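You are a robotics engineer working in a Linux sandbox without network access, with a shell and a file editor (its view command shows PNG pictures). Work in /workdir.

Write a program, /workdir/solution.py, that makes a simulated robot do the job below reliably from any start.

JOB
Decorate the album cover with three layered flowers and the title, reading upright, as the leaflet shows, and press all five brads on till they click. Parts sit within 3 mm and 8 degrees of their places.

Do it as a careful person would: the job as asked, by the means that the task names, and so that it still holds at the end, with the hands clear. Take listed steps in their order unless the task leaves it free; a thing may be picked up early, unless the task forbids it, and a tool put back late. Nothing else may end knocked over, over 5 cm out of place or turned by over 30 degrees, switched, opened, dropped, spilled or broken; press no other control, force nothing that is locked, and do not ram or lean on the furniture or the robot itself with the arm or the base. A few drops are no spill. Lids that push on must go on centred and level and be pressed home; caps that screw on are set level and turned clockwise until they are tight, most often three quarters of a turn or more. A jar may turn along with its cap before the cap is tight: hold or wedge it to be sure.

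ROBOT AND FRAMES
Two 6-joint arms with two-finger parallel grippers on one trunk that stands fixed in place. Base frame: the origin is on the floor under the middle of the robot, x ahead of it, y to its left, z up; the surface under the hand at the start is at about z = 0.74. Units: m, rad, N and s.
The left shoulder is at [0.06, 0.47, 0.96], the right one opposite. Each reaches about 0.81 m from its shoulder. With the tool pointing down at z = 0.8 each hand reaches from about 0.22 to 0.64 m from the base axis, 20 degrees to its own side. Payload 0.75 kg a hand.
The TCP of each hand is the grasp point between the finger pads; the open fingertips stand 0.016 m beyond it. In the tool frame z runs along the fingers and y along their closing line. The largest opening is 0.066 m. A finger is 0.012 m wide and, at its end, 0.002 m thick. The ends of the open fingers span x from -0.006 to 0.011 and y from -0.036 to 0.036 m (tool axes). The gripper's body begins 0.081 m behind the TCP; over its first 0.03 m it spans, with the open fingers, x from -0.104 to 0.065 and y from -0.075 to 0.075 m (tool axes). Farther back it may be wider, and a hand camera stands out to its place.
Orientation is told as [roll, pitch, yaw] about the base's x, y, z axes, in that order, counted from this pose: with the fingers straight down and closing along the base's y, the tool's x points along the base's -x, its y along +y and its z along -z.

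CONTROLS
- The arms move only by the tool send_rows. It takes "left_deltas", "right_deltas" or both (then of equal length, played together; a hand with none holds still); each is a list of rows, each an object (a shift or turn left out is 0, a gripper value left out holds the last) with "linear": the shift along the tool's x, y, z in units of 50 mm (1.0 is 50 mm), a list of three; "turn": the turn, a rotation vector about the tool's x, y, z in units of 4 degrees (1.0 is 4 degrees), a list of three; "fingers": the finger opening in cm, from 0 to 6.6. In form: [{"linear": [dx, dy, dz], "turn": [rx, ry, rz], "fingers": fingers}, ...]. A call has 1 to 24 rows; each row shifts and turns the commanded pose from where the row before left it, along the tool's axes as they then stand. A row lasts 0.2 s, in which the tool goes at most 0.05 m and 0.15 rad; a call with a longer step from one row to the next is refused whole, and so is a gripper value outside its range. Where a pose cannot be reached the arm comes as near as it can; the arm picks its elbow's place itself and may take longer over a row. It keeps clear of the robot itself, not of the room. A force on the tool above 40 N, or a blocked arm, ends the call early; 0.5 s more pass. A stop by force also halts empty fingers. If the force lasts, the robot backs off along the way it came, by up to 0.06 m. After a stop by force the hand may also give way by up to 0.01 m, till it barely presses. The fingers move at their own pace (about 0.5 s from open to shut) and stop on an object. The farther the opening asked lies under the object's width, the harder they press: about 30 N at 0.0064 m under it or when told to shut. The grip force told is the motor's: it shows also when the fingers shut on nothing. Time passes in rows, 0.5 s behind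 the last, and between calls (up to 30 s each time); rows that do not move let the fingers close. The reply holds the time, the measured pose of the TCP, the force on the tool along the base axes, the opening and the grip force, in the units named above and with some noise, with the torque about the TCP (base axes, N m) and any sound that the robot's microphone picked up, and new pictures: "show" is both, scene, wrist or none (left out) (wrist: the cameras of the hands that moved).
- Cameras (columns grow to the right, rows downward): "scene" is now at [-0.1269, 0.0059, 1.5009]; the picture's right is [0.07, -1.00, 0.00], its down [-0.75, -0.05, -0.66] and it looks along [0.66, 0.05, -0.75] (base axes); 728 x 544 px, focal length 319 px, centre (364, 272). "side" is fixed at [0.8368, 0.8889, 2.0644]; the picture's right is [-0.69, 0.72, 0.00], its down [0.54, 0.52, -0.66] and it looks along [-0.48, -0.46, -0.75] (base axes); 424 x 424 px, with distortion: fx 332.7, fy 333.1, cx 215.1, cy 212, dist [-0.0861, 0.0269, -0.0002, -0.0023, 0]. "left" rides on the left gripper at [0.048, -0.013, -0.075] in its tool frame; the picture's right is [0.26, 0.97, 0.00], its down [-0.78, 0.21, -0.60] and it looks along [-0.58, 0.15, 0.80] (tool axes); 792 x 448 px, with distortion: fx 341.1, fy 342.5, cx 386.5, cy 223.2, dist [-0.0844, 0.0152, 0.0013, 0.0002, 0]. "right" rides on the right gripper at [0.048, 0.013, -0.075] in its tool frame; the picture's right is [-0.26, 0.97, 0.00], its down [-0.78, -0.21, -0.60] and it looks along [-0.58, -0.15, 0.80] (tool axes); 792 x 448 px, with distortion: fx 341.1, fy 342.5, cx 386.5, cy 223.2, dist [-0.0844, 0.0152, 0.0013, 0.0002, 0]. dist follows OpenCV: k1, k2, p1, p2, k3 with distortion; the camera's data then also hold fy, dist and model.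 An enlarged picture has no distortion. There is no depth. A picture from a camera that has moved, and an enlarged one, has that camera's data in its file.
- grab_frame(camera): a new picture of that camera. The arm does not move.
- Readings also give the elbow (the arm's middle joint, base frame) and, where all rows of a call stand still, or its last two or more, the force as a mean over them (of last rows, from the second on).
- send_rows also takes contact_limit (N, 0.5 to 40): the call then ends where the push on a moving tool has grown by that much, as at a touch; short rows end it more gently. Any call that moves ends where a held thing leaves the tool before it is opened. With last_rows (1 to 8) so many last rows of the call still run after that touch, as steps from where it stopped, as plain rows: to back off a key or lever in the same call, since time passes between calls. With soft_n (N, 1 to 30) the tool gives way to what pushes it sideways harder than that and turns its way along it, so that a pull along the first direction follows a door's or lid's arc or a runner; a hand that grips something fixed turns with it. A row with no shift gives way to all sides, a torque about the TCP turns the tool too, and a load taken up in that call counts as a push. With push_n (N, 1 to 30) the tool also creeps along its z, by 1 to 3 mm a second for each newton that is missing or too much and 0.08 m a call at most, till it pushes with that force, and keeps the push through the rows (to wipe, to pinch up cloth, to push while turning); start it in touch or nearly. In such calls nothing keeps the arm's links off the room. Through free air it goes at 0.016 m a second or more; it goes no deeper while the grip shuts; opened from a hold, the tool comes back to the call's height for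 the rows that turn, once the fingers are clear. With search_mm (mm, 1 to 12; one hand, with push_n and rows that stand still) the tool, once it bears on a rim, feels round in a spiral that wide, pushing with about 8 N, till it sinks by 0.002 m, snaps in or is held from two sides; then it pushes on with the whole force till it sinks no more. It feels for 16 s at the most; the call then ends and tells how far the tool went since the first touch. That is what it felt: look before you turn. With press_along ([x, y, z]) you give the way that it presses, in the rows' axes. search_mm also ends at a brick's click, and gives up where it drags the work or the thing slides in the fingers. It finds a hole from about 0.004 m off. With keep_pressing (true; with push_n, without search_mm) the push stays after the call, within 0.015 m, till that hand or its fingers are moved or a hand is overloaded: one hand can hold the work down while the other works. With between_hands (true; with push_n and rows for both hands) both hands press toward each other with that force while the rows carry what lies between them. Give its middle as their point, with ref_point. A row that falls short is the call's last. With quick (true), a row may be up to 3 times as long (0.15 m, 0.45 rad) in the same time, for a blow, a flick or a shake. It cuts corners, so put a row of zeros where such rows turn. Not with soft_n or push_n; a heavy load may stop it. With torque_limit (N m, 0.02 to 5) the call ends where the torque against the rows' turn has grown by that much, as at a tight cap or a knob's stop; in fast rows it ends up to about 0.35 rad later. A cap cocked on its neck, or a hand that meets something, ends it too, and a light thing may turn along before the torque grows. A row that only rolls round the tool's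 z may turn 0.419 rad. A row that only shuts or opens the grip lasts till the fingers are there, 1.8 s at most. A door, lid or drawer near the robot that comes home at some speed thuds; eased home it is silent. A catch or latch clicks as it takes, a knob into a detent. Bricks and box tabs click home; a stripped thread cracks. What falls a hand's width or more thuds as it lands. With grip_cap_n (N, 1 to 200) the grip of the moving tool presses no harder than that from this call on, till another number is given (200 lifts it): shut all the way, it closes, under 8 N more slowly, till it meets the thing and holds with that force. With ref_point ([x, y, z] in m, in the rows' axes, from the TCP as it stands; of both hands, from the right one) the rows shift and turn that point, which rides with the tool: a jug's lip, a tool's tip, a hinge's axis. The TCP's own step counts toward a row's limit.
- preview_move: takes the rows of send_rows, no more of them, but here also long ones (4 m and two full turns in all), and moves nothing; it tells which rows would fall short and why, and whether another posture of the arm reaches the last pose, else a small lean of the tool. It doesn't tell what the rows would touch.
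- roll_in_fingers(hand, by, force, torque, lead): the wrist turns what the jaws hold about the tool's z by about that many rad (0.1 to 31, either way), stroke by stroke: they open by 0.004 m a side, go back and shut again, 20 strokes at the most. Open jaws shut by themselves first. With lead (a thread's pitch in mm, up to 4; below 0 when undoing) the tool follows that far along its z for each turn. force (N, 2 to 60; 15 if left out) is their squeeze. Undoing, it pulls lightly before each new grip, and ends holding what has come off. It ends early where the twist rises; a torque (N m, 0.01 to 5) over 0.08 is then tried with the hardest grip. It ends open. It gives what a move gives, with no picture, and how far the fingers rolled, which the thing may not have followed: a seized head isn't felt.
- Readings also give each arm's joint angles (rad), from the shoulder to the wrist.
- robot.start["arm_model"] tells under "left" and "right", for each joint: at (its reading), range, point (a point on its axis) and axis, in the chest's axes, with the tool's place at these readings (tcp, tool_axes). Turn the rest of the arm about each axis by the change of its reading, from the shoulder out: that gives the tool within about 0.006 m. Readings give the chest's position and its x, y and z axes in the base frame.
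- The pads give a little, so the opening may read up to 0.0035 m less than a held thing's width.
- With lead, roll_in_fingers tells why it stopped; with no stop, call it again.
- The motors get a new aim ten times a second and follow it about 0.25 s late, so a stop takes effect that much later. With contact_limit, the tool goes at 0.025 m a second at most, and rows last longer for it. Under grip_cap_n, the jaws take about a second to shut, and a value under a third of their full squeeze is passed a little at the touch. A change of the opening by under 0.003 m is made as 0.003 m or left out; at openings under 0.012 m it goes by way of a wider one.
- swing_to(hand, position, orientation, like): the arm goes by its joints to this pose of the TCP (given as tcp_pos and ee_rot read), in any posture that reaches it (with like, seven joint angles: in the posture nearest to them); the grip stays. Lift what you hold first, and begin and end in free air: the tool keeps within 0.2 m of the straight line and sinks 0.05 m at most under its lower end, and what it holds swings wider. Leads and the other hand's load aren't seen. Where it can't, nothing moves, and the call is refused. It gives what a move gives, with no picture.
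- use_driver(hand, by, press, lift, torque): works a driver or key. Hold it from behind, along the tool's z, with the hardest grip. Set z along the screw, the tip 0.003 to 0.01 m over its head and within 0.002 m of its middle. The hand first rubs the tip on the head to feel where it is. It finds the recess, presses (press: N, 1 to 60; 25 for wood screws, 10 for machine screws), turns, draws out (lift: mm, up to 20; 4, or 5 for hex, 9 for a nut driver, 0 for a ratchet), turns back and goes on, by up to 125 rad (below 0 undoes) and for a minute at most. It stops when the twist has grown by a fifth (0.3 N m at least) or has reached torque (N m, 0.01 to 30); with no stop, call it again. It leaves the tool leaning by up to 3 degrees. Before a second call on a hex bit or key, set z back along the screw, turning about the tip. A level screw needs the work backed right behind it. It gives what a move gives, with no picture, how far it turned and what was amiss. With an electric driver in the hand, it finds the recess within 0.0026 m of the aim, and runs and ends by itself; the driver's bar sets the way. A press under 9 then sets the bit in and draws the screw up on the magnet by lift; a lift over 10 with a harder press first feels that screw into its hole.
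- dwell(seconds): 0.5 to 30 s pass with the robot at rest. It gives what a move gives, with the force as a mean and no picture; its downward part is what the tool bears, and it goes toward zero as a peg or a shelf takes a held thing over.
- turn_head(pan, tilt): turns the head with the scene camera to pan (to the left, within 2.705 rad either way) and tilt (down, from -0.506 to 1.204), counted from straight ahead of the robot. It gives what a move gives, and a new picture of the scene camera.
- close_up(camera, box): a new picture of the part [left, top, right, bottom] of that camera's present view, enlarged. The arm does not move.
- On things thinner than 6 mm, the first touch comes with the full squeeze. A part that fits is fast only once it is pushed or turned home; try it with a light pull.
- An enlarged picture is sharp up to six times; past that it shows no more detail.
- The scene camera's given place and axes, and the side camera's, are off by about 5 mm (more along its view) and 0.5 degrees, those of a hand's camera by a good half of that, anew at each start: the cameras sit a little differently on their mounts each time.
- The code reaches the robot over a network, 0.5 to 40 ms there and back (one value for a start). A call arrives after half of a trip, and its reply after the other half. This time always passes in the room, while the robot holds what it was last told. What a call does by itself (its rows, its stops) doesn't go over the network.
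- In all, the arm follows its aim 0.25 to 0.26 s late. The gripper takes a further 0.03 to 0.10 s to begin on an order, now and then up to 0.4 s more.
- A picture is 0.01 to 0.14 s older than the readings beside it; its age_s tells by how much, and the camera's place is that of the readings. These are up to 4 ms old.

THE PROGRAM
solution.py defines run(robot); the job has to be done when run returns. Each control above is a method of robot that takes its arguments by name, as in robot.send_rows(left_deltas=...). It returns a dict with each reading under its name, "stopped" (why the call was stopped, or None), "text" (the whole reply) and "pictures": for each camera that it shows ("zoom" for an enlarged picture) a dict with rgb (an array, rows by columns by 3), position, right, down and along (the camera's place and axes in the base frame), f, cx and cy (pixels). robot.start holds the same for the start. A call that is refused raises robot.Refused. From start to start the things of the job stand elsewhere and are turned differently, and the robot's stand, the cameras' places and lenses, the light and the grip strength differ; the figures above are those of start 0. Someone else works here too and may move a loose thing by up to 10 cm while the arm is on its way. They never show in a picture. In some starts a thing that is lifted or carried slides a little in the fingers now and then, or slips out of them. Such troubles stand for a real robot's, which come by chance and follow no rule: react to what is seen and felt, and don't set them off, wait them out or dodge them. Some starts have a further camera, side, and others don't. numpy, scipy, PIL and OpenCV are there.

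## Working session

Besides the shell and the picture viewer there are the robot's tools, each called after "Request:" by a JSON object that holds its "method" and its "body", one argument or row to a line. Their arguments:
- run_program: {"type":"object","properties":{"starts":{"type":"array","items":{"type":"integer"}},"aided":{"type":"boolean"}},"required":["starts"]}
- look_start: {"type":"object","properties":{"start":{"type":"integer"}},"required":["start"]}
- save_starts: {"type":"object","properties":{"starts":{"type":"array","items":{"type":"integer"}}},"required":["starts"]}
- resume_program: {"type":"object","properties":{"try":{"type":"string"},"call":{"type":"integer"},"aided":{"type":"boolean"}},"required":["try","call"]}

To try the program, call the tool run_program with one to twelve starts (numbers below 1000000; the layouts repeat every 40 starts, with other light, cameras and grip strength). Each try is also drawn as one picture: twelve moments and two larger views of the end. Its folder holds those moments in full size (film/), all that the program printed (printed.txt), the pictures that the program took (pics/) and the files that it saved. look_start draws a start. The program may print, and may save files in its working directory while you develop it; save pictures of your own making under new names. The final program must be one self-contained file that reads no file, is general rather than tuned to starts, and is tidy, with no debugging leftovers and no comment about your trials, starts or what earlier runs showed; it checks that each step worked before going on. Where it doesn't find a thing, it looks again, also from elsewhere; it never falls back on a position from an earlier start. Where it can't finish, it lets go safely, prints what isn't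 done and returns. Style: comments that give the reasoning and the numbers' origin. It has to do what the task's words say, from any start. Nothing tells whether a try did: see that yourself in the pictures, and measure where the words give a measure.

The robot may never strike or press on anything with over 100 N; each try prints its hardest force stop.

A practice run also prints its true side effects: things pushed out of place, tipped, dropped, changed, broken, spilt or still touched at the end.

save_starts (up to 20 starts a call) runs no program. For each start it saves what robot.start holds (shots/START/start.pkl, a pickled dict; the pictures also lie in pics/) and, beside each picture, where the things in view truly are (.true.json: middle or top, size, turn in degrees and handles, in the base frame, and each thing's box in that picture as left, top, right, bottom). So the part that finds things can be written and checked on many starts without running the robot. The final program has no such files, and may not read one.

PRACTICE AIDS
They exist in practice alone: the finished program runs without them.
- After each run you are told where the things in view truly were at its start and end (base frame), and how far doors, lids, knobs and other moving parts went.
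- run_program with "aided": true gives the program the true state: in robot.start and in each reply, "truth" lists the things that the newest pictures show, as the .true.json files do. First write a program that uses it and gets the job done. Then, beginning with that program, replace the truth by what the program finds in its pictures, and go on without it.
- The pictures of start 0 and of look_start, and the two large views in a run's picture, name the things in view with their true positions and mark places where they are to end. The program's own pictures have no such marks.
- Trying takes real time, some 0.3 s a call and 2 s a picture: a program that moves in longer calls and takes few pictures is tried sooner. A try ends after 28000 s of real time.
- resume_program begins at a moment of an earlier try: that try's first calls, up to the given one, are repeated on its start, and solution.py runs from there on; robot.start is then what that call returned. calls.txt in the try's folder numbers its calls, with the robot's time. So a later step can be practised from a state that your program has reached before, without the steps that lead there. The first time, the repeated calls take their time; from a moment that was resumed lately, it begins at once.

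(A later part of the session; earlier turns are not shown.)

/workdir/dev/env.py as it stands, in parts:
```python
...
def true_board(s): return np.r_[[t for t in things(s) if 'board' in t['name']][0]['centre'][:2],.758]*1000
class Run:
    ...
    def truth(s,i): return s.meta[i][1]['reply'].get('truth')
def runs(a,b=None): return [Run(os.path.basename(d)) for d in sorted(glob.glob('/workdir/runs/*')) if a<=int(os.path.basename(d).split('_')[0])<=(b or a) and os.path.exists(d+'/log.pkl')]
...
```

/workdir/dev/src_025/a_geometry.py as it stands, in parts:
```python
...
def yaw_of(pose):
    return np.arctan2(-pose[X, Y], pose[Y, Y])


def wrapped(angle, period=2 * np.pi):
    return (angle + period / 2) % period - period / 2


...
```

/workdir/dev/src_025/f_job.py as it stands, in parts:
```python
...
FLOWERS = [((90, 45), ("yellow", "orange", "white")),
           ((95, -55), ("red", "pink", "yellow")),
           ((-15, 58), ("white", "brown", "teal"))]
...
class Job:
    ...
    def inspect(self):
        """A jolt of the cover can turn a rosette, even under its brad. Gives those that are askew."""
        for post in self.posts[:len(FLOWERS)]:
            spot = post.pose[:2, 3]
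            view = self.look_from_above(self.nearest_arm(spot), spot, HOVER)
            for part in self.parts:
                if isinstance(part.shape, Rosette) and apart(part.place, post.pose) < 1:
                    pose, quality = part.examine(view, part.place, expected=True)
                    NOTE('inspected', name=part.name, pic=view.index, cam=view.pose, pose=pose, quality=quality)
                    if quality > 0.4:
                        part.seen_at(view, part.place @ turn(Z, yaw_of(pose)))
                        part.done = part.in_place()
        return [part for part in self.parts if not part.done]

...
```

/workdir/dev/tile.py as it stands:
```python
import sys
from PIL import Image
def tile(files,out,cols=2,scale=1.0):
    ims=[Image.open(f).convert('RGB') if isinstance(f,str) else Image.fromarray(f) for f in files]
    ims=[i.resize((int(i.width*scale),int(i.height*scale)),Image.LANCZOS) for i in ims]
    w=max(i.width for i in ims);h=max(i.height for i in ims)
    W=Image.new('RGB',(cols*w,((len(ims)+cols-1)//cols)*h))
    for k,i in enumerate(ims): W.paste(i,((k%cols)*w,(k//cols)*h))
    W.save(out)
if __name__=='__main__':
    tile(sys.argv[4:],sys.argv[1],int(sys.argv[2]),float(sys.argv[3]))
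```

```bash
cd /workdir; cat src/a_geometry.py src/b_arm.py
```

```text
"""Decorate the album cover: three layered flowers, the title plate and five brads.

The arms are soft and their readings are off by millimetres and degrees, while a hole has to
meet a post within little more than a millimetre. So nothing is done by dead reckoning:

* The head camera maps the board: its printed grid, the ferns on the cover, posts and parts.
* Each hand picture is matched to that map, which tells where the hand truly is. The readings
  are corrected from these sightings and then bridge the last few centimetres.
* Each part is measured where it lies, again in the fingers, and once more in its place.

Lengths are in mm and angles in rad, headings and tilts in degrees. Poses are 4 x 4 matrices,
mostly in the board's frame: origin in the middle of its top, x away from the robot, z up.
"""
import itertools
from collections import namedtuple

import cv2
import numpy as np
from numpy.linalg import inv, norm
from scipy.ndimage import gaussian_filter1d
from scipy.optimize import linear_sum_assignment
from scipy.spatial.transform import Rotation


class Trouble(Exception):
    """A step did not work out; the caller looks again and tries anew."""


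# ---------------------------------------------------------------------------------------------
# Geometry
# ---------------------------------------------------------------------------------------------

X, Y, Z = range(3)


def frame(rotation, position):
    pose = np.eye(4)
    pose[:3, :3], pose[:3, 3] = rotation, position
    return pose


def shift(x, y, z):
    return frame(np.eye(3), (x, y, z))


def turn(axis, angle):
    """The turn about a coordinate axis; an array of angles gives an array of poses."""
    pose = np.tile(np.eye(4), np.shape(angle) + (1, 1))
    a, b = (axis + 1) % 3, (axis + 2) % 3
    pose[..., a, a] = pose[..., b, b] = np.cos(angle)
    pose[..., b, a], pose[..., a, b] = np.sin(angle), -np.sin(angle)
    return pose


def apply(pose, points):
    return np.asarray(points, float) @ pose[:3, :3].T + pose[:3, 3]


def twist(pose):
    """Shift and rotation vector of a pose."""
    return np.r_[pose[:3, 3], Rotation.from_matrix(pose[:3, :3]).as_rotvec()]


def from_twist(values):
    return frame(Rotation.from_rotvec(values[3:]).as_matrix(), values[:3])


def nudged(pose, values):
    """The pose shifted, and turned about its own origin, along the outer axes."""
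    return frame(from_twist(values)[:3, :3] @ pose[:3, :3], pose[:3, 3] + values[:3])


def between(start, end, count):
    """So many even steps along the straight way, the last one being `end`."""
    step = twist(inv(start) @ end) / count
    return [start @ from_twist(step * k) for k in range(1, count + 1)]


def at_height(pose, z):
    return shift(0, 0, z - pose[Z, 3]) @ pose


def apart(one, other):
    """The level distance between two poses."""
    return norm(one[:2, 3] - other[:2, 3])


def yaw_of(pose):
    return np.arctan2(-pose[X, Y], pose[Y, Y])


def wrapped(angle, period=2 * np.pi):
    return (angle + period / 2) % period - period / 2


def ring(radius, z, count=48):
    angle = np.arange(count) * 2 * np.pi / count
    return np.c_[radius * np.cos(angle), radius * np.sin(angle), np.full(count, float(z))]


def attitude(heading, tilt):
    """The tool leaning by `tilt`, fingers toward `heading`, with the hand camera on top.

    At a tilt of 30 degrees that camera looks straight down on what the fingers hold.
    """
    return turn(Z, np.radians(heading)) @ turn(Y, -np.radians(tilt)) @ turn(X, np.pi)


def camera_below(toe):
    """Whether the tool leans the other way; the camera then sees little of the work."""
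    return toe[Z, X] < -0.1


# ---------------------------------------------------------------------------------------------
# Arms
# ---------------------------------------------------------------------------------------------

class Chain:
    """Kinematics of one arm in the base frame; the dimensions are those of its arm_model."""

    UPPER, FORE, HAND = 305.85, 300.0, 199.74
    RAISED = 1.3748                     # slope of the upper arm when the shoulder reads zero

    def __init__(self, hand):
        self.sign = -1 if hand == "left" else 1     # the left arm counts its rolls backward
        self.shoulder = np.array([60.2, -470.0 * self.sign, 959.9])

    def links(self, q):
        """The TCP's pose, and a point and the direction of each joint's axis."""
        joints = ((Z, q[0], 0), (Y, q[1] - self.RAISED, self.UPPER),
                  (Y, q[2] + self.RAISED - np.pi / 2, self.FORE),
                  (X, q[3], 0), (Y, q[4], 0), (X, q[5], self.HAND))
        pose, points, axes = shift(*self.shoulder), [], []
        for axis, angle, length in joints:
            sign = 1 if axis == Y else self.sign
            points.append(pose[:3, 3])
            axes.append(sign * pose[:3, axis])
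            pose = pose @ turn(axis, sign * angle) @ shift(length, 0, 0)
        return pose @ turn(Y, np.pi / 2), np.array(points), np.array(axes)

    def pose(self, q):
        return self.links(q)[0]

    def jacobian(self, q):
        """Shift and turn of the TCP, along the tool's axes, per rad of each joint."""
        pose, points, axes = self.links(q)
        return np.c_[np.cross(axes, pose[:3, 3] - points) @ pose[:3, :3], axes @ pose[:3, :3]].T

    def joints(self, pose):
        """Joint angles for one or many TCP poses, elbow up; out of reach the arm is straight."""
        wrist = pose[..., :3, 3] - self.HAND * pose[..., :3, Z] - self.shoulder
        waist = np.arctan2(wrist[..., Y], wrist[..., X])
        excess = (wrist ** 2).sum(-1) - self.UPPER ** 2 - self.FORE ** 2
        bend = np.arccos(np.clip(excess / (2 * self.UPPER * self.FORE), -1, 1))
        slope = (np.arctan2(wrist[..., Z], norm(wrist[..., :2], axis=-1))
                 + np.arctan2(self.FORE * np.sin(bend), self.UPPER + self.FORE * np.cos(bend)))
        rest = turn(Y, slope - bend) @ turn(Z, -waist) @ pose @ turn(Y, -np.pi / 2)
        return np.stack([self.sign * waist, self.RAISED - slope, bend + np.pi / 2 - self.RAISED,
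                         self.sign * np.arctan2(rest[..., Y, X], -rest[..., Z, X]),
                         np.arccos(np.clip(rest[..., X, X], -1, 1)),
                         self.sign * np.arctan2(rest[..., X, Y], rest[..., X, Z])], -1)


class Calibration:
    """Where the tool truly is at given joint readings, learnt from the hand's pictures.

    A Gaussian process: each joint has an offset that drifts with the posture, and the board and
    the camera's mount are a little off. It is exact at the latest sighting.
    """

    JOINTS = np.array([0.015, 0.01, 0.01, 0.045, 0.04, 0.045])  # the tool is off by 2 to 6 degrees
    BOARD = np.diag([8.0, 8.0, 3.0]) ** 2               # the head camera's error at the board
    MOUNT = np.diag([3.0] * 3 + [0.008] * 3) ** 2
    NOISE = np.diag([0.5] * 3 + [0.004] * 3) ** 2

    def __init__(self, chain):
        self.chain = chain
        self.sightings = []
        self.postures = self.pulls = np.zeros((0, 6))
        self.base = self.flange = np.eye(4)

    def kinship(self, q):
        """How much a joint's offset in these postures has in common with that in each sighted one."""
        return 1 + 0.1 * np.exp(-((q[..., None, :5] - self.postures[:, :5]) ** 2).sum(-1))

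    def add(self, q, tool):
        """At these readings the TCP was seen in this pose."""
        reading = self.chain.pose(q)
        self.sightings = self.sightings[-49:] + [
            (q, self.chain.jacobian(q) * self.JOINTS, np.eye(6, 3) @ reading[:3, :3].T, twist(inv(reading) @ tool))]
        self.postures, jacobians, axes, errors = (np.vstack(column) for column in zip(*self.sightings))
        count = len(self.sightings)
        table = (np.kron(self.kinship(self.postures), np.ones((6, 6))) * (jacobians @ jacobians.T)
                 + axes @ self.BOARD @ axes.T + np.tile(self.MOUNT, (count, count))
                 + np.kron(np.eye(count), self.NOISE))
        weights = np.linalg.solve(table, errors.ravel())
        self.pulls = (jacobians * weights[:, None]).reshape(count, 6, 6).sum(1) * self.JOINTS
        self.base = shift(*self.BOARD @ axes.T @ weights)
        self.flange = self.flange @ inv(self.pose(q)) @ tool

    def true(self, q):
        return q + self.kinship(q) @ self.pulls

    def pose(self, q):
        return self.base @ self.chain.pose(self.true(q)) @ self.flange

    def joints(self, tool):
        true = self.chain.joints(inv(self.base) @ tool @ inv(self.flange))
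        q = true
        for _ in range(3):
            q = true - self.kinship(q) @ self.pulls
        q[..., 5] = wrapped(q[..., 5])
        return q


class Arm:
    """One arm, steered by its "toe": the point midway between the fingertips' lower corners."""

    WIDEST = 66.0
    PARKED = np.array([0.1, -0.35, 2.3, 0, 1.0, -2.6])      # beside the head camera's view of the board
    # The joints' ranges; the elbow's ends just short of straight, where it would flip over.
    LOWEST = np.array([-3.05, -1.81, 0.25, -3.05, -1.83, -3.05])
    HIGHEST = np.array([3.05, 1.22, 3.1, 3.05, 2.19, 3.05])
    # Weight and friction hold each joint this far (mrad) short of its aim after it has moved down
    # its scale, and after it has moved up; measured with the elbow nearly straight, and folded.
    ELBOWS = (0.7, 2.3)
    LAGS = np.array([[[-3, -56, -15, -3, -5, -4], [3, -7, 0, 4, 3, 4]],
                     [[-3, -37, -11, -3, -5, -4], [3, -1, 6, 4, 4, 4]]])
    STIFFNESS = np.array([130, 230, 230, 80, 140, 10]) * 1000.0         # N mm per rad

    def __init__(self, robot, hand):
        self.robot, self.hand = robot, hand
        self.chain = Chain(hand)
        self.calibration = Calibration(self.chain)
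        self.board = np.eye(4)                      # the board's pose, once it has been found
        self.toe = shift(-2, 0, 16)                 # from the TCP; measured in the first pictures
        self.grey = None                            # the board's colour in this hand's camera
        self.load = None                            # the held part's pose, in the toe's frame
        self.clicks = 0                             # how many have been heard during its moves
        self.take(robot.start)
        self.aim = self.reading
        camera = inv(self.reading) @ told_pose(robot.start["pictures"][hand])
        self.mount = frame(camera[:3, :3], (48, 13 * self.chain.sign, -75))

    def take(self, reply):
        """Keep the readings of a reply."""
        self.reply = reply
        angles = Rotation.from_euler("xyz", reply[self.hand + "_ee_rot"])
        self.reading = frame(angles.as_matrix() @ np.diag([-1, 1, -1]),
                             1000 * np.array(reply[self.hand + "_tcp_pos"]))
        self.q = self.chain.joints(self.reading)
        self.width = 1000 * reply[self.hand + "_width"]
        self.clicks += any(sound in str(reply.get("heard")) for sound in ("click", "snap"))

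    def call(self, control, **arguments):
        try:
            self.take(control(**arguments))
            failure = self.reply["stopped"]
        except self.robot.Refused as refusal:
            failure = refusal
        if failure:
            self.aim = self.reading
            raise Trouble(f"the {self.hand} arm did not get through ({failure})")

    @property
    def tool(self):
        return inv(self.board) @ self.calibration.pose(self.q)

    @property
    def pose(self):
        return self.tool @ self.toe

    @property
    def carried(self):
        return self.pose @ self.load

    def sighted(self, camera):
        """Learn from a picture that has shown the hand camera's true pose."""
        self.calibration.add(self.q, self.board @ camera @ inv(self.mount))

    def joints_for(self, pose):
        """The joint readings at which the toe truly has this pose."""
        return self.calibration.joints(self.board @ pose @ inv(self.toe))

    def send(self, aims, fingers=None, **options):
        """Lead the commanded TCP through these poses (base frame), within the limits of a row."""
        rows = []
        for aim in aims:
            way = twist(inv(self.aim) @ aim)
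            for pose in between(self.aim, aim, 1 + int(max(norm(way[:3]) / 49, norm(way[3:]) / 0.148))):
                step = twist(inv(self.aim) @ pose).round(9)
                rows.append({"linear": (step[:3] / 50).tolist(),
                             "turn": (np.degrees(step[3:]) / 4).tolist()})
                self.aim = pose
        if fingers is not None:
            rows[0]["fingers"] = float(np.clip(fingers, 0, self.WIDEST)) / 10
        for first in range(0, len(rows), 24):
            self.call(self.robot.send_rows, **{self.hand + "_deltas": rows[first:first + 24]}, **options)

    def follow(self, path, trim=0, **options):
        """Go through these joint angles, aiming ahead of each joint by as much as it lags."""
        aims, way = [], np.zeros(6)
        for before, q, more in zip([self.q] + path, path, np.broadcast_to(trim, (len(path), 6))):
            way = np.clip(way + (q - before) / 0.001, -1, 1)
            down, up = np.apply_along_axis(lambda lags: np.interp(q[2], self.ELBOWS, lags), 0, self.LAGS)
            lead = (up + down + way * (up - down)) / 2000 + more
            aims.append(self.chain.pose(np.clip(q + lead, self.LOWEST, self.HIGHEST)))
        self.send(aims, **options)

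    def outward(self, spot):
        """The level way from the shoulder to a spot."""
        return spot - apply(inv(self.board), self.chain.shoulder)[:2]

    def facing(self, spot):
        """The heading at which the hand gets to this spot most easily."""
        outward = self.outward(spot)
        return np.degrees(np.arctan2(outward[Y], outward[X])) + 25 * self.chain.sign

    def reaches(self, pose):
        q = self.joints_for(pose)
        return (self.LOWEST < q).all() and (q < self.HIGHEST).all()

    def line(self, goal, step=20.0, **options):
        """Move the toe along a straight line."""
        way = twist(inv(self.pose) @ goal)
        count = 1 + int(max(norm(way[:3]) / step, norm(way[3:]) / 0.1))
        path = self.joints_for(np.array(between(self.pose, goal, count)))
        self.follow(list(self.q + wrapped(path - self.q)), **options)

    def travel(self, goal, **options):
        """Go a long way by the joints, which keeps them in range, and never dip on the way."""
        start, end = self.q, self.joints_for(goal)
        heights = self.pose[Z, 3], goal[Z, 3]
        # With the camera on top the last joint is near one end of its range; to get to the other
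        # end the hand spins once round, which swings the fingers and their load lower.
        arch = 45 if abs(end[5] - start[5]) > 2 else 0
        count = 2 + int(max(norm(goal[:3, 3] - self.pose[:3, 3]) / 42, abs(end - start).max() / 0.14))
        path = []
        for share in np.arange(1, count) / count:
            q = start + share * (end - start)
            height = (inv(self.board) @ self.calibration.pose(q) @ self.toe)[Z, 3]
            wanted = np.interp(share, (0, 1), heights) + arch * min(1, 5 * share, 5 - 5 * share)
            path.append(self.chain.joints(shift(0, 0, max(0, wanted - height)) @ self.chain.pose(q)))
        self.follow(path + [end], **options)

    def settle(self, goal, across, height, angle=0.03, point=(0, 0, 0), above=0.0, patience=7):
        """Correct until `point` (toe frame) is this close to where the goal puts it.

        With `above`, it stops so much higher, on the arc along which `sink` leads to the goal.
        Every move lands a little off, and the big joints move in jerks. So each correction
        uses the lightest joints that can make it, at the price of a slight lean.
        If it takes more than `patience` of them, the hand is touching something or nearly
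        stretched, and less and less has to do.
        """
        tolerance = np.array([across, across, height, angle, angle, angle])
        weights = np.array([3, 3, 1.5, 1, 1, 1])
        shear, trim = np.eye(6), np.zeros(6)
        if above:
            arc = self.slopes(point)[:, 1]
            shear[:2, Z] = -arc[:2] / arc[Z]
        for tries in range(20):
            now, wanted = self.pose @ shift(*point), goal @ shift(*point)
            miss = shear @ np.r_[wanted[:3, 3] - now[:3, 3], twist(wanted @ inv(now))[3:]]
            miss = (miss + (0, 0, above, 0, 0, 0)) / tolerance
            if max(norm(miss[:2]), abs(miss[Z]), norm(miss[3:])) < max(1, tries / patience):
                return
            slopes = shear @ self.slopes(point) / tolerance[:, None]
            for joints in ([3, 4, 5], [0, 3, 4, 5], [0, 2, 3, 4, 5], list(range(6))):
                step = np.zeros(6)
                step[joints] = np.linalg.pinv(slopes[:, joints] * weights[:, None]) @ (miss * weights)
                if norm(miss - slopes @ step) < 0.8:
                    break
            aimed = self.q + step
            self.follow([aimed], trim)
            trim = np.clip(trim + 0.3 * (aimed - self.q), -0.012, 0.012)
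        raise Trouble(f"the {self.hand} hand does not come to rest where it should")

    def sink(self, depth, **options):
        """Lower the hand by the shoulder alone: the other joints stay put and add no errors."""
        step = np.eye(6)[1] * -depth / self.slopes((0, 0, 0))[Z, 1]
        self.follow([self.q + share * step for share in (0.25, 0.5, 0.75, 1)], **options)

    def press(self, spot, forces):
        """Push straight down on a spot with these forces, one after the other.

        The shoulder does the pushing. The other joints aim ahead by as much as the push would
        bend them, so that their friction holds them, and steer against any drift.
        """
        slopes = self.slopes((0, 0, 0))
        back = np.linalg.solve(slopes[:3, :3], [*(spot - self.pose)[:2, 3], 0])
        trim = np.outer(forces, -slopes[Z] / self.STIFFNESS) + np.r_[(2, 1, 2) * back, 0, 0, 0]
        self.follow([self.q + (0, 0.002, 0, 0, 0, 0)] * len(forces), trim)

    def slopes(self, point):
        """Shift and turn of `point` (toe frame), along the board's axes, per rad of each joint."""
        _, points, axes = self.chain.links(self.calibration.true(self.q))
        base = inv(self.board) @ self.calibration.base
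        axes = axes @ base[:3, :3].T
        return np.c_[np.cross(axes, apply(self.pose, point) - apply(base, points)), axes].T

    def park(self):
        """Let the robot find its own way to the side, from well above the work."""
        if abs(self.q - self.PARKED).max() < 0.2:
            return
        if self.pose[Z, 3] < 90:
            self.line(at_height(self.pose, 100))
        self.aim = self.chain.pose(self.PARKED)
        angles = Rotation.from_matrix(self.aim[:3, :3] @ np.diag([-1, 1, -1])).as_euler("xyz")
        self.call(self.robot.swing_to, hand=self.hand, position=(self.aim[:3, 3] / 1000).tolist(),
                  orientation=angles.tolist(), like=np.insert(self.PARKED, 2, 0).tolist())
```

```bash
cd /workdir; cat src/e_plan.py; cat dev/chk.py; cat dev/yw.py; cat dev/rec.py; cat dev/env.py
```

```text
# ---------------------------------------------------------------------------------------------
# Choosing the hand and the grip
# ---------------------------------------------------------------------------------------------

HOVER = 48.0                            # the toe's height on the way: 20 over a finished flower
# The ways to hold the hand, each with its tilts. Stretched, it takes a part behind the middle, for
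# more reach. Reversed, it has the camera below and the fingers' straighter edge toward the robot,
# so that it gets down close behind an edge.
PLAIN, STRETCHED, REVERSED = range(3)
TILTS, HOLDS = np.array([(tilt, PLAIN) for tilt in (*range(0, 40, 3), *range(40, 53, 2), -48)]
                        + [(tilt, STRETCHED) for tilt in range(44, 53, 2)]
                        + [(tilt, REVERSED) for tilt in range(-39, -11, 3)]).T
# A brad taken at the first of these tilts and set down at the second has made a quarter turn.
OVERTURNING = list(TILTS).index(40), list(TILTS).index(-48)

PRESSING_GAP = 5.0                      # fingertips so far apart keep a brad's head level
DECK_EDGE, DECK_TOP = 180.0, 835.0      # the plate that bears the arms, in the base frame

Block = namedtuple("Block", "pose half_x half_y rounding top")
Move = namedtuple("Move", "cost arm take put station")         # without a station, nothing is gripped


def fixtures(board):
    """What stands in the hand's way at all times, as upright blocks."""
    blocks = [Block(shift(0, 0, 0), 2000, 2000, 0, -BOARD_THICKNESS),
              Block(shift(0, 0, 0), *BOARD_HALF, 0, 0),
              Block(shift(*COVER_MIDDLE, 0), COVER_HALF, COVER_HALF, 0, COVER_TOP),
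              Block(inv(board), DECK_EDGE, 700, 0, DECK_TOP - board[Z, 3])]
    blocks += [Block(shift(*TITLE_REST, 0) @ shift(0, y, 0), 22, 3, 0, TITLE_REST_TOP) for y in (-28, 28)]
    for stand in STANDS:
        blocks += [Block(shift(*stand, 0), 0, 0, 6, STAND_TOP), Block(shift(*stand, 0), 0, 0, 2, PIN_TOP)]
    for quarter in range(4):            # each corner of the cover lies in a bracket
        corner = shift(*COVER_MIDDLE, 0) @ turn(Z, quarter * np.pi / 2) @ shift(COVER_HALF, COVER_HALF, 0)
        blocks += [Block(corner @ shift(4, -11, 0), 4, 19, 0, 8), Block(corner @ shift(-11, 4, 0), 19, 4, 0, 8)]
    return blocks


def clearance(points, blocks):
    """How far the points along the last but one axis stay from all blocks; below 0 inside."""
    least = np.full(points.shape[:-2], 99.0)
    coordinates = np.ascontiguousarray(np.moveaxis(points, -1, 0))
    for block in blocks:
        x, y = (abs(np.tensordot(axis[:3], coordinates, 1) + axis[3]) - half
                for axis, half in zip(inv(block.pose), (block.half_x, block.half_y)))
        level = np.where((x > 0) & (y > 0), np.sqrt(x * x + y * y), np.maximum(x, y)) - block.rounding
        least = np.minimum(least, np.maximum(level, coordinates[Z] - block.top).min(-1))
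    return least


def hand_points(opening):
    """Points on the fingers, and on the gripper's rail, camera and bracket, in the toe's frame."""
    fingers = Fingers(opening)
    sections = [fingers.section(side, back) for side in (-1, 1) for back in (0, 4, 8, 12, 17, 23, 30, 38)]
    walls = [np.linspace(a, b, 4)[:3] for corners in sections for a, b in zip(corners, np.roll(corners, 1, 0))]
    body = [*itertools.product((-25, 25), (-75, 75), (-97, -127)),
            *itertools.product((-102, 67), range(-24, 25, 12), (-97, -112, -127))]
    return np.vstack(walls), np.array(body, float)


def shortfall(value, least, ample):
    """A cost that grows from 0 at `ample` to 1 at `least`, and forbids what is less."""
    return np.where(value < least, np.inf, np.maximum((ample - value) / (ample - least), 0) ** 2)


def strain(q):
    """The cost of a posture: near a joint's end, a straight elbow or a straight wrist, the hand
    cannot be steered finely."""
    room = np.minimum(q - Arm.LOWEST, Arm.HIGHEST - q)
    return (8 * shortfall(room[..., 1], 0, 0.3) + 12 * shortfall(room[..., 1], 0, 0.04)
            + 4 * shortfall(room[..., 2], 0.05, 0.5)
            + 4 * shortfall(np.minimum(q[..., 4], room[..., 4]), 0.2, 0.6)
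            + 4 * shortfall(room[..., 5], 0.06, 0.25) + 0.3 * q[..., 3] ** 2)


def crowding(toes, opening, pose, blocks):
    """The cost of the hand's nearness to other things, for these ways to get at a part."""
    fingers, body = (points @ np.swapaxes(toes[:, :3, :3], 1, 2) + toes[:, None, :3, 3]
                     for points in hand_points(opening))
    gaps = [(clearance(pose[None, :3, 3], [block]), block) for block in blocks]
    lowest = toes[:, Z, 3].min(initial=np.inf)
    by_fingers = clearance(fingers, [block for gap, block in gaps if gap < 75 and block.top > lowest - 0.5])
    by_body = clearance(body, [block for gap, block in gaps if gap < 180])
    # The leaflet stands behind the board and behind any stray brad, leaning back by 1 in 3.
    leaflet = max(BOARD_HALF[X] + 25, pose[X, 3] + 40) + (body[..., Z] + BOARD_THICKNESS) / 3
    return (20 * shortfall(by_fingers, -3, 6) + 24 * shortfall(by_fingers, -3, 1)
            + 6 * shortfall(by_body, 2, 15) + 6 * shortfall((leaflet - body[..., X]).min(-1), -5, 15))


def efforts(toes, opening, pose, arms, blocks):
    """For each arm, the cost of coming down to these toe poses, which run through all TILTS."""
    hovering = shift(0, 0, HOVER - pose[Z, 3]) @ toes
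    costs = np.array([np.maximum(strain(arm.joints_for(toes)), strain(arm.joints_for(hovering))) for arm in arms])
    reached = np.isfinite(costs).any(0)
    costs[:, reached] += crowding(toes[reached], opening, pose, blocks)
    return costs + ((abs(TILTS) - 28) / 20) ** 2 + np.choose(HOLDS, (0, 1.5, 2))


class Station:
    """A pose in which a part may rest, with the cost of each grip and tilt of the hand there."""

    def __init__(self, shape, pose, arms, blocks, final=False, raised=False):
        self.pose, self.final = pose, final
        self.overturned = overturned(pose)
        self.round = shape.period == 0 and self.overturned != 1
        x, y, z = pose[:3, 3]
        square = pose if shape.period else shift(x, y, z) @ turn(Z, yaw_of(pose))
        headings = np.arange(0, 360, 90) if self.overturned == 1 else shape.grips
        # Only where it is raised, as on a stand or on the rests, can the fingers reach below a part.
        raised |= z - ground(pose) > TITLE_REST_TOP and norm((x, y) - np.r_[STANDS, [TITLE_REST]], axis=1).min() < 15
        shallow = min(shape.grip_depth, half_height(shape, pose) - 1.2)
        depth = np.where(raised & (HOLDS == PLAIN), shape.grip_depth, shallow)
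        leans = attitude(0, TILTS)      # the part's middle is to lie 3 mm inside the fingers' low edge
        leans[:, X, 3], leans[:, Z, 3] = (depth * leans[:, Z, X] - 3) / leans[:, X, X], -depth
        leans[HOLDS == STRETCHED, X, 3] = -shape.radius / 3.8       # farther back it squirts out
        leans[HOLDS == REVERSED] = shift(-1.5, 0, -1.3) @ attitude(0, TILTS[HOLDS == REVERSED]) @ shift(-10, 0, 0)
        self.toes = square @ turn(Z, np.radians(headings[:, None])) @ leans
        self.joints = {arm: arm.joints_for(self.toes) for arm in arms}
        costs = efforts(self.toes, shape.width + 7, pose, arms, blocks)
        if isinstance(shape, Rosette):
            # Of three grips the middle one has it flat against the pads; the others may turn into that.
            flat = np.arange(len(headings)) // 3 * 3 + 1
            costs = np.maximum(costs, costs[:, flat] if final else 0) + 1.5 * (headings != headings[flat])[:, None]
        self.costs = dict(zip(arms, costs))
        self.least_cost = costs.min()


def best_move(start, end, arms, from_here=False):
    """The cheapest way to carry a part between two stations in one grip; its cost may be infinite."""
    moves = []
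    for arm in arms:
        take = start.costs[arm] + from_here * 0.3 * np.sqrt(norm(start.joints[arm] - arm.q, axis=-1))
        if start.overturned == end.overturned:
            tilts = (np.flatnonzero((TILTS >= 0) | (HOLDS == REVERSED) & (not end.final)),) * 2
            allowed = start.round | np.eye(len(start.toes), len(end.toes), dtype=bool)
        else:                           # the end that points away from the hand goes down
            tilts = [OVERTURNING[0]], [OVERTURNING[1]]
            allowed = np.outer(*[station.round | (np.arange(len(station.toes)) == 0) for station in (start, end)])
            allowed &= start.overturned == end.overturned + 1 and not end.final
        roll = abs(start.joints[arm][:, None, tilts[0], 5] - end.joints[arm][None, :, tilts[1], 5])
        cost = 3 + take[:, None, tilts[0]] + end.costs[arm][None, :, tilts[1]] + 0.2 * roll
        cost[~allowed] = np.inf
        i, j, k = np.unravel_index(cost.argmin(), cost.shape)
        moves.append(Move(cost[i, j, k], arm, start.toes[i, tilts[0][k]], end.toes[j, tilts[1][k]], end))
    return min(moves, key=lambda move: move.cost)


def free_spots(shape, arms, blocks, margin=25):
    """Free, flat spots to set a part down: one that suits each hand, and one that suits them all."""
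    spots = lattice((0, 0, 0), BOARD_HALF - 45, 10).reshape(-1, 3)
    spots[:, Z] = [ground(shift(*spot)) for spot in spots]
    room = np.minimum(clearance(spots[:, None], [block for block in blocks if block.top > COVER_TOP]),
                      abs(abs(spots[:, :2] - COVER_MIDDLE).max(1) - COVER_HALF) + 15)
    spots = spots[room >= min(shape.radius + margin, room.max())]
    distances = np.array([norm((apply(arm.board, spots) - arm.chain.shoulder)[:, :2], axis=1) for arm in arms])
    awkward = abs(distances - 450)
    return spots[np.unique([*awkward.argmin(1), awkward.max(0).argmin()])]


def relay_stations(part, arms, blocks):
    """The ways in which the part may rest on its way."""
    stations = []
    spots = np.vstack([free_spots(part.shape, arms, blocks, margin) for margin in (25, 12)])
    for spot in np.unique(spots, axis=0):
        poses = [shift(*spot) @ shift(0, 0, part.shape.height / 2) @ turn(Z, yaw)
                 for yaw in (np.arange(12) * np.pi / 6 if part.shape.period else [0])]
        if overturned(part.pose):
            poses.append(poses[0] @ turn(Y, np.pi))
            poses += [shift(*spot) @ shift(0, 0, part.shape.radius) @ turn(Z, yaw) @ turn(Y, -np.pi / 2)
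                      for yaw in np.arange(12) * np.pi / 6]
        stations += [Station(part.shape, pose, arms, blocks) for pose in poses]
    return stations


def last_station(part, arms, blocks):
    """The part in its place or, where no hand gets so low with ease, just threaded on its post.
    Where that isn't enough, a rosette may go on turned by whole petals, which looks the same."""
    petals = part.shape.petals if isinstance(part.shape, Rosette) and not part.on_post() else 1
    place = part.goal(part.pose) if part.on_post() else part.place
    options = []
    for turns, raised in itertools.product(range(petals), (False, True)):
        pose = at_height(place, max(place[Z, 3], raised * (part.tip - 2.5))) @ turn(Z, turns * part.shape.period)
        station = Station(part.shape, pose, arms, blocks, True, raised)
        options.append((station.least_cost + 8 * raised + 6 * (turns > 0), station))
        if options[0][0] < 6:
            break
    return min(options, key=lambda option: option[0])[1]


def best_touch(part, arms, blocks):
    """The easiest way to rest the fingertips on top of a part."""
    toes = shift(*part.pose[:3, 3] + (0, 0, part.shape.height / 2)) @ attitude(np.arange(0, 360, 5)[:, None], TILTS)
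    costs = efforts(toes, PRESSING_GAP, part.pose, arms, blocks) + np.where(TILTS < 0, np.inf, 0)
    costs += [0.3 * np.sqrt(norm(arm.joints_for(toes) - arm.q, axis=-1)) for arm in arms]
    best = np.unravel_index(costs.argmin(), costs.shape)
    return Move(costs[best], arms[best[0]], toes[best[1:]], toes[best[1:]], None)


def next_move(part, arms, blocks):
    """The first move of the cheapest way to the part's place. Mostly it is the only one; a part
    that is hard to get at is relayed, and a brad that lies overturned is stood up."""
    start, end = Station(part.shape, part.pose, arms, blocks), last_station(part, arms, blocks)
    best, remaining = best_move(start, end, arms, True), {}
    if best.cost > start.least_cost + end.least_cost + 8 and not part.on_post():
        remaining = {station: best_move(station, end, arms).cost for station in relay_stations(part, arms, blocks)}
    while remaining and min(remaining.values()) + 3 < best.cost:          # Dijkstra, from the goal back
        station = min(remaining, key=remaining.get)
        cost = remaining.pop(station)
        move = best_move(start, station, arms, True)
        best = min(best, move._replace(cost=move.cost + cost), key=lambda move: move.cost)
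        for other in remaining:
            remaining[other] = min(remaining[other], best_move(other, station, arms).cost + cost)
    return best
from env import *
for r in runs(int(sys.argv[1]),int(sys.argv[-1])):
    B=true_board(r.start); T={}
    for i in range(len(r.meta)-6,len(r.meta)):
        for t in r.truth(i) or []:
            if 'centre' in t: T[(t['name'],tuple(t['centre']))]=t
    good=0; bad=[]; worst=0
    for (n,c),t in T.items():
        p=np.array(c)*1000-B
        if 'rosette' in n:
            k=['large','medium','small'].index(n.split()[0]); d=min(norm(p-(*f[0],5.2+4.7*k)) for f in FLOWERS); a=abs(wrapped(t['yaw']+90 if 'yaw' in t else t['turn']+90,360/(8-k))); worst=max(worst,a)
        elif 'title' in n: d=norm(p-(-10,-45,5)); a=abs(wrapped(t['yaw']+90 if 'yaw' in t else t['turn']+90,360))
        elif 'brad' in n:
            e=min([p-(*f[0],22) for f in FLOWERS]+[p-(*f,12) for f in TITLE_POSTS],key=norm); d=max(norm(e),3*abs(e[2])); a=0
        else: continue
        if d<2.5 and a<7 and t.get('tilt',0)<6: good+=1
        else: bad.append((n,p,a,t.get('tilt')))
    print(r.start,'OK' if good==15 and not bad else 'FAIL',good,bad[:3],'worst yaw',round(worst),'calls',r.log[-1]['call'],'sunk',len(r['sunk']),[(d['call'],d['text'][:50]) for d in r['trouble']][:5])
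# when did placed rosettes turn: python dev/yw.py a b
from env import *
for r in runs(*map(int,sys.argv[1:3])):
    last={}; out=[]; who={d['call']:d['who'][-2:] for d in r['follow']}
    for d in r['call']:
        for t in d['reply'].get('truth') or []:
            if 'rosette' in t['name']:
                p=np.array(t['centre'])*1000-true_board(r.start)
                for k,(n,_) in enumerate(FLOWERS):
                    if norm(p[:2]-n)<4 and p[2]<26:
                        key=t['name'][:5]+str(k+1)
                        if abs(t['yaw']-last.get(key,-90))>=3: out.append(f"{d['call']} {key} {last.get(key,-90)+90}>{t['yaw']+90} z{p[2]:.0f} {who.get(d['call'],'')}")
                        last[key]=t['yaw']
    print(r.start,*out,sep='\n   ')
import pickle, time, traceback
LOG=[]
def NOTE(tag,**d):
    LOG.append(dict(tag=tag,call=Recorder.n,npic=Recorder.npic,**d))
    if tag=='trouble' and sum(e['tag']=='trouble' and 'no longer' not in e['text'] for e in LOG)>=8 or Recorder.n>1000 and tag=='move': raise RuntimeError('dev limit')
class Recorder:
    n=0; npic=0
    def __init__(s,robot):
        s.r=robot; s.start=robot.start; s.Refused=robot.Refused; s.spent={}
        NOTE('start',reply=s.slim(robot.start,False))
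    def slim(s,reply,count=True):
        d={k:v for k,v in reply.items() if k not in('pictures','arm_model')}
        d['pictures']={}
        for c,p in (reply.get('pictures') or {}).items():
            if count: p['index']=Recorder.npic; Recorder.npic+=1
            d['pictures'][c]={k:v for k,v in p.items() if k!='rgb'}
        return d
    def __getattr__(s,name):
        def call(**kw):
            t=time.time(); Recorder.n+=1; reply=getattr(s.r,name)(**kw); key=name+('+pic' if reply.get('pictures') else '')
            s.spent[key]=s.spent.get(key,np.zeros(2))+[1,time.time()-t]
            NOTE('call',name=name,kw=kw,reply=s.slim(reply)); return reply
        return call
_follow=Arm.follow
def follow(self,path,trim=0,**kw):
    lag=trim
    q0=self.q
    try: _follow(self,path,lag,**kw)
    finally: NOTE('follow',hand=self.hand,q0=q0,goal=path[-1],prev=([q0]+path)[-2],n=len(path),aim=self.chain.joints(self.aim),q=self.q,lag=lag,kw=kw,pose=self.pose,width=self.width,who=[f.name for f in traceback.extract_stack()[-5:-1]])
Arm.follow=follow
_vinit=View.__init__
def vinit(self,picture,pose): _vinit(self,picture,pose); self.index=picture.get('index')
View.__init__=vinit
_run=run
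def run(robot):
    r=Recorder(robot); t=time.time(); c=time.process_time()
    try: _run(r)
    except Exception: print(traceback.format_exc()[-500:])
    finally:
        pickle.dump(LOG,open('log.pkl','wb'))
        print('real',round(time.time()-t),'cpu',round(time.process_time()-c),{k:v.round().astype(int).tolist() for k,v in r.spent.items()})
import sys,glob,json,pickle,os,time
sys.path.insert(0,'/workdir/dev')
for _f in sorted(glob.glob('/workdir/src/*.py')): exec(compile(open(_f).read(),_f,'exec'))
def NOTE(*a,**k): NOTES.append((a,k))
NOTES=[]; View.index=None
from tile import tile
from plot import panel
from PIL import Image
np.set_printoptions(suppress=True,linewidth=200,precision=2)
def things(s):
    out=[]
    for f in glob.glob(f'/workdir/shots/{s%40}/pics/*.true.json'):
        for t in json.load(open(f))['things']:
            if 'centre' in t and not any(o['name']==t['name'] and o['centre']==t['centre'] for o in out): out.append(t)
    return out
def true_board(s): return np.r_[[t for t in things(s) if 'board' in t['name']][0]['centre'][:2],.758]*1000
class Run:
    def __init__(s,n):
        s.dir=sorted(glob.glob(f'/workdir/runs/{int(n):03d}_*'))[0] if '_' not in str(n) else '/workdir/runs/'+n
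        s.start=int(s.dir.split('start')[1]); s.log=pickle.load(open(s.dir+'/log.pkl','rb'))
        s.files=[f for f in sorted(glob.glob(s.dir+'/pics/*.png'),key=lambda f:(int(os.path.basename(f).split('_')[0]),f)) if not os.path.basename(f).startswith('000')]
        s.meta=[(p,d) for d in s.log if d['tag']=='call' for p in d['reply']['pictures'].values()]
    def __getitem__(s,tag): return [d for d in s.log if d['tag']==tag]
    def pic(s,i): return dict(s.meta[i][0],rgb=np.array(Image.open(s.files[i]).convert('RGB')))
    def truth(s,i): return s.meta[i][1]['reply'].get('truth')
def runs(a,b=None): return [Run(os.path.basename(d)) for d in sorted(glob.glob('/workdir/runs/*')) if a<=int(os.path.basename(d).split('_')[0])<=(b or a) and os.path.exists(d+'/log.pkl')]
def overlay(v,shape,pose,size=330,label='',extra=()):
    e=np.r_[shape.outline(v,pose),shape.inner]; uv=v.project(apply(pose,e[:,:3])); c=(uv.min(0)+uv.max(0))/2; k=size/((uv.max(0)-uv.min(0)).max()*1.25+16)
    g=np.stack(np.meshgrid(np.arange(size),np.arange(size)),-1); px=(g-size/2)/k+c
    im=(255*(v.at(px)/255)**.75).astype(np.uint8); im[(v.at(px,v.free)==0)&(g.sum(-1)%9==0)]=(0,0,200)
    p,n,sharp=nearest_edges(v,pose,e,.6)
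    for a,b,s in zip(uv,p,sharp):
        cv2.circle(im,tuple(((a-c)*k+size/2).round().astype(int).tolist()),1,(0,255,0) if s else (255,0,255),-1)
    for a in extra: cv2.drawMarker(im,tuple(((v.project(np.array(a,float))-c)*k+size/2).round().astype(int).tolist()),(0,255,255),0,8)
    cv2.putText(im,label,(3,12),0,.42,(255,255,255)); return im
def shape_of(name): return Brad() if 'brad' in name else Title() if 'title' in name else LAYERS[name.split()[0]]
def ht(T): return round(np.degrees(np.arctan2(T[0,1],-T[1,1]))),round(np.degrees(np.arcsin(T[2,0])))
def P(T): return np.r_[T[:3,3],np.degrees(yaw_of(T))].round(1)
def replay(r,upto=10**9):
    st=pickle.load(open(f'/workdir/shots/{r.start%40}/start.pkl','rb')); st=dict(st,**r['start'][0]['reply']); J=Job(type('F',(),{'start':st})); J.board=r['survey'][0]['B']; A={a.hand:a for a in J.arms}
    for a in J.arms: a.board=J.board
    for d in r.log:
        if d['call']>upto: break
        if d['tag']=='call' and 'left_tcp_pos' in d['reply']:
            for a in J.arms: a.take(d['reply'])
        if d['tag']=='look': A[d['hand']].sighted(d['cam'])
        if d['tag']=='toe': A[d['hand']].toe=d['toe']
    return J
```

```bash
cd /workdir/dev; cat > yz.py <<'E'
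# measured vs true yaw of rosettes on their posts
from env import *
rows=[]
for r in runs(*map(int,sys.argv[1:3])):
    B=true_board(r.start)
    for d in r['found']+r['inspected']:
        if 'rosette' not in d['name']: continue
        p=d['pose'][:3,3]; k=['large','medium','small'].index(d['name'].split()[0]); per=360/(8-k)
        if min(norm(p[:2]-f[0]) for f in FLOWERS)>4: continue
        for t in r.truth(d['pic']) or []:
            if 'rosette' in t['name'] and t['name'].split()[0]==d['name'].split()[0] and norm((np.array(t['centre'])*1000-B)[:2]-p[:2])<4:
                tr=wrapped(t['yaw']+90,per); m=wrapped(np.degrees(yaw_of(d['pose'])),per)
                rows.append((r.start,d['call'],d['tag']=='inspected',k,tr,m,d['quality'],d['name']))
for ins in (0,1):
  for k in range(3):
    a=np.array([x[4:7] for x in rows if x[2]==ins and x[3]==k]); e=wrapped(a[:,1]-a[:,0],360/(8-k))
    print('inspect' if ins else 'found',k,len(a),'err mean',e.mean().round(2),'sd',e.std().round(2),'max',abs(e).max().round(1),'| true abs pct',np.percentile(abs(a[:,0]),[50,75,90,100]))
for x in rows:
    if abs(x[5]-x[4])>2 or abs(x[4])>4: print(x[:4],np.round(x[4:7],2),x[7])
E
python yz.py 22 25; python yw.py 25 25
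```

```text
found 0 62 err mean 0.0 sd 0.57 max 1.2 | true abs pct [0.  1.  1.9 6. ]
found 1 61 err mean 0.01 sd 0.69 max 2.1 | true abs pct [0.71 1.   2.   7.  ]
found 2 73 err mean -0.49 sd 1.06 max 6.9 | true abs pct [ 1.   2.  12.8 14. ]
inspect 0 69 err mean -0.02 sd 0.48 max 1.2 | true abs pct [0.  1.  1.2 8. ]
inspect 1 69 err mean -0.27 sd 1.23 max 7.2 | true abs pct [ 1.  1.  2. 11.]
inspect 2 69 err mean -0.08 sd 0.72 max 2.1 | true abs pct [ 1.  2.  3. 13.]
(40, 595, True, 2) [1.   3.13 0.61] small yellow rosette
(202, 611, True, 1) [ 0.   -5.09  0.59] medium orange rosette
(203, 563, False, 2) [-6.   -6.26  0.68] small yellow rosette
(203, 580, False, 1) [7.   7.45 0.71] medium pink rosette
(203, 598, False, 2) [-8.   -9.64  0.63] small yellow rosette
(203, 559, True, 2) [-6.   -5.41  0.65] small yellow rosette
(203, 576, True, 1) [7.   7.31 0.69] medium pink rosette
(203, 594, True, 2) [-8.   -8.52  0.64] small yellow rosette
(203, 609, True, 1) [1.   3.01 0.58] medium orange rosette
(203, 611, True, 0) [8.   8.21 0.63] large red rosette
(203, 611, True, 1) [11.   10.73  0.68] medium pink rosette
(206, 593, True, 1) [ 0.   -7.21  0.5 ] medium orange rosette
(208, 141, False, 1) [-1.   -3.06  0.72] medium orange rosette
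(209, 232, False, 2) [6.   6.41 0.92] small white rosette
(209, 234, False, 2) [6.   6.38 0.88] small white rosette
(214, 318, False, 2) [ 0.   -2.49  0.71] small yellow rosette
(222, 89, False, 0) [-6.   -4.97  0.71] large yellow rosette
(222, 653, False, 0) [-6.   -6.39  0.64] large yellow rosette
(222, 683, False, 2) [5.   5.77 0.71] small white rosette
(222, 699, False, 2) [-14.   -14.45   0.54] small yellow rosette
(222, 714, False, 2) [-14.   -16.17   0.65] small yellow rosette
(222, 729, False, 2) [-14.   -15.06   0.62] small yellow rosette
(222, 744, False, 2) [-14.   -15.51   0.63] small yellow rosette
(222, 759, False, 2) [-14.   -15.31   0.63] small yellow rosette
(222, 774, False, 2) [-14.   -20.88   0.57] small yellow rosette
(222, 776, False, 2) [-14.   -15.56   0.65] small yellow rosette
(222, 778, False, 2) [-14.   -13.1    0.54] small yellow rosette
(222, 638, True, 0) [-6.   -5.01  0.64] large yellow rosette
(222, 671, True, 1) [5.   4.94 0.68] medium orange rosette
(222, 671, True, 2) [5.   5.2  0.69] small white rosette
(222, 676, True, 2) [-13.   -12.51   0.5 ] small yellow rosette
202
203
   347 small2 3.0>-6.0 z14 ['thread', 'sink']
   567 large2 -1.0>3.0 z5 ['carry', 'line']
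   567 mediu2 0.0>7.0 z10 ['carry', 'line']
   567 small2 -6.0>1.0 z14 ['carry', 'line']
   585 large2 3.0>0.0 z5 ['carry', 'line']
   585 mediu2 7.0>0.0 z10 ['carry', 'line']
   585 small2 0.0>-8.0 z14 ['carry', 'line']
   602 large2 0.0>8.0 z5 ['carry', 'line']
   602 mediu2 1.0>11.0 z10 ['carry', 'line']
   602 small2 -8.0>1.0 z14 ['carry', 'line']
205
206
207
208
209
   227 small1 -2.0>5.0 z15 ['lay_down', 'line']
   241 small1 8.0>-1.0 z14 ['carry', 'line']
212
213
   327 small3 -2.0>3.0 z14 
214
222
   84 large1 0.0>-6.0 z19 ['lay_down', 'line']
   129 large2 0>135.0 z19 ['thread', 'sink']
   237 mediu2 0>205.0 z18 ['thread', 'sink']
   366 small2 0>57.0 z20 ['thread', 'sink']
   661 large1 -6.0>0.0 z5 ['carry', 'line']
   661 mediu1 -1.0>5.0 z10 ['carry', 'line']
   661 small1 -1.0>5.0 z14 ['carry', 'line']
   663 small2 58.0>47.0 z14 
   689 small1 5.0>0.0 z14 ['carry', 'line']
62
   118 large2 0>135.0 z20 ['thread', 'sink']
   242 mediu2 0>205.0 z23 ['thread', 'sink']
   367 small2 0>240.0 z20 ['thread', 'sink']
```

```bash
cd /workdir/dev; python yw.py 16 24 2>&1 | cut -c1-90 | tr '\n' ';' | sed 's/;   / | /g' | tr ';' '\n' | cut -c1-600
```

```text
0
21
22
28
33
35
38
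13 | 298 small3 -2.0>1.0 z15 
42
43 | 327 small2 2.0>-18.0 z14  | 343 small2 -18.0>-21.0 z14  | 344 large2 -1.0>5.0 z5 ['carry', 'settle'] | 344 mediu2 0.0>20.0 z10 ['carry', 'settle'] | 344 small2 -21.0>11.0 z14 ['carry', 'settle'] | 363 mediu2 20.0>8.0 z10  | 364 large2 3.0>0.0 z7 ['carry', 'settle'] | 364 mediu2 8.0>5.0 z12 ['carry', 'settle'] | 364 small2 9.0>-1.0 z18 ['carry', 'settle'] | 490 small2 -1.0>-4.0 z14 ['lift', 'sink'] | 615 mediu2 5.0>-1.0 z11 ['carry', 'settle'] | 615 small2 -4.0>-10.0 z15 ['carry', 'settle'] | 629 small2 -11.0>1.0 z19 ['carry', 'settle']
45
46
47 | 345 large3 1.0>-5.0 z6 ['lift', 'sink'] | 345 mediu3 0.0>-5.0 z13 ['lift', 'sink'] | 345 small3 -2.0>-6.0 z17 ['lift', 'sink'] | 346 small3 -6.0>-3.0 z14 ['lift', 'line'] | 560 large3 -5.0>0.0 z6 ['carry', 'settle'] | 560 mediu3 -5.0>0.0 z10 ['carry', 'settle'] | 560 small3 -5.0>0.0 z15 ['carry', 'settle']
54 | 254 small1 -1.0>-33.0 z15  | 263 small1 -32.0>-45.0 z15  | 264 mediu1 2.0>-1.0 z10 ['carry', 'settle'] | 264 small1 -45.0>-60.0 z19 ['carry', 'settle']
61
62
64 | 292 small2 0>3.0 z21 ['thread', 'sink']
68 | 206 large2 -1.0>2.0 z6 ['carry', 'travel'] | 275 mediu2 0>206.0 z22 ['thread', 'sink']
70
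21
28
33
35
21
28
33
101 | 278 small2 0>3.0 z23 ['thread', 'sink']
102
108
40 | 347 small1 -1.0>3.0 z14 
50 | 96 large1 0>-45.0 z20 ['thread', 'sink']
51 | 258 large1 -1.0>-4.0 z5 ['carry', 'let_go'] | 258 mediu1 -1.0>-4.0 z10 ['carry', 'let_go'] | 309 small1 -1.0>-4.0 z14 ['carry', 'let_go']
57
65 | 327 small3 -1.0>4.0 z14 ['carry', 'let_go']
73
75
78 | 343 small3 -1.0>2.0 z14 ['carry', 'let_go']
83 | 409 small3 -3.0>1.0 z14 
101
102 | 139 large2 0>135.0 z20 ['thread', 'sink'] | 253 mediu2 0>204.0 z21 ['thread', 'sink']
142 | 135 large2 0>135.0 z21 ['thread', 'sink'] | 247 mediu2 0>205.0 z24 ['thread', 'sink'] | 351 small2 0>58.0 z21 ['thread', 'sink'] | 354 small1 -1.0>2.0 z14 ['carry', 'let_go'] | 369 small1 2.0>-1.0 z14 ['set_down', 'sink']
62 | 145 large2 0>134.0 z22 ['thread', 'sink'] | 265 mediu2 0>206.0 z22 ['thread', 'sink'] | 268 mediu2 206.0>203.0 z10  | 360 small2 0>58.0 z22 ['thread', 'sink']
68
73 | 55 large1 0.0>-4.0 z5 
75 | 311 small1 1.0>4.0 z14 ['thread', 'sink'] | 526 small1 4.0>1.0 z14 ['press_home', 'press']
78 | 344 small3 -2.0>1.0 z14 ['thread', 'sink']
101
142
62
75
78
101
40
50
51
61
65
68
73
75
78
101
102 | 139 large2 0>135.0 z23 ['thread', 'settle'] | 152 large2 135.0>132.0 z24 ['thread', 'sink'] | 266 mediu2 0>206.0 z22 ['thread', 'sink'] | 390 small2 0>241.0 z24 ['thread', 'settle']
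118 | 443 small3 -2.0>4.0 z14 ['thread', 'sink']
40 | 148 mediu1 0.0>3.0 z14 ['lay_down', 'line'] | 331 small3 -2.0>2.0 z14 
44
61
62 | 134 large2 0>135.0 z25 ['thread', 'settle']
75
```

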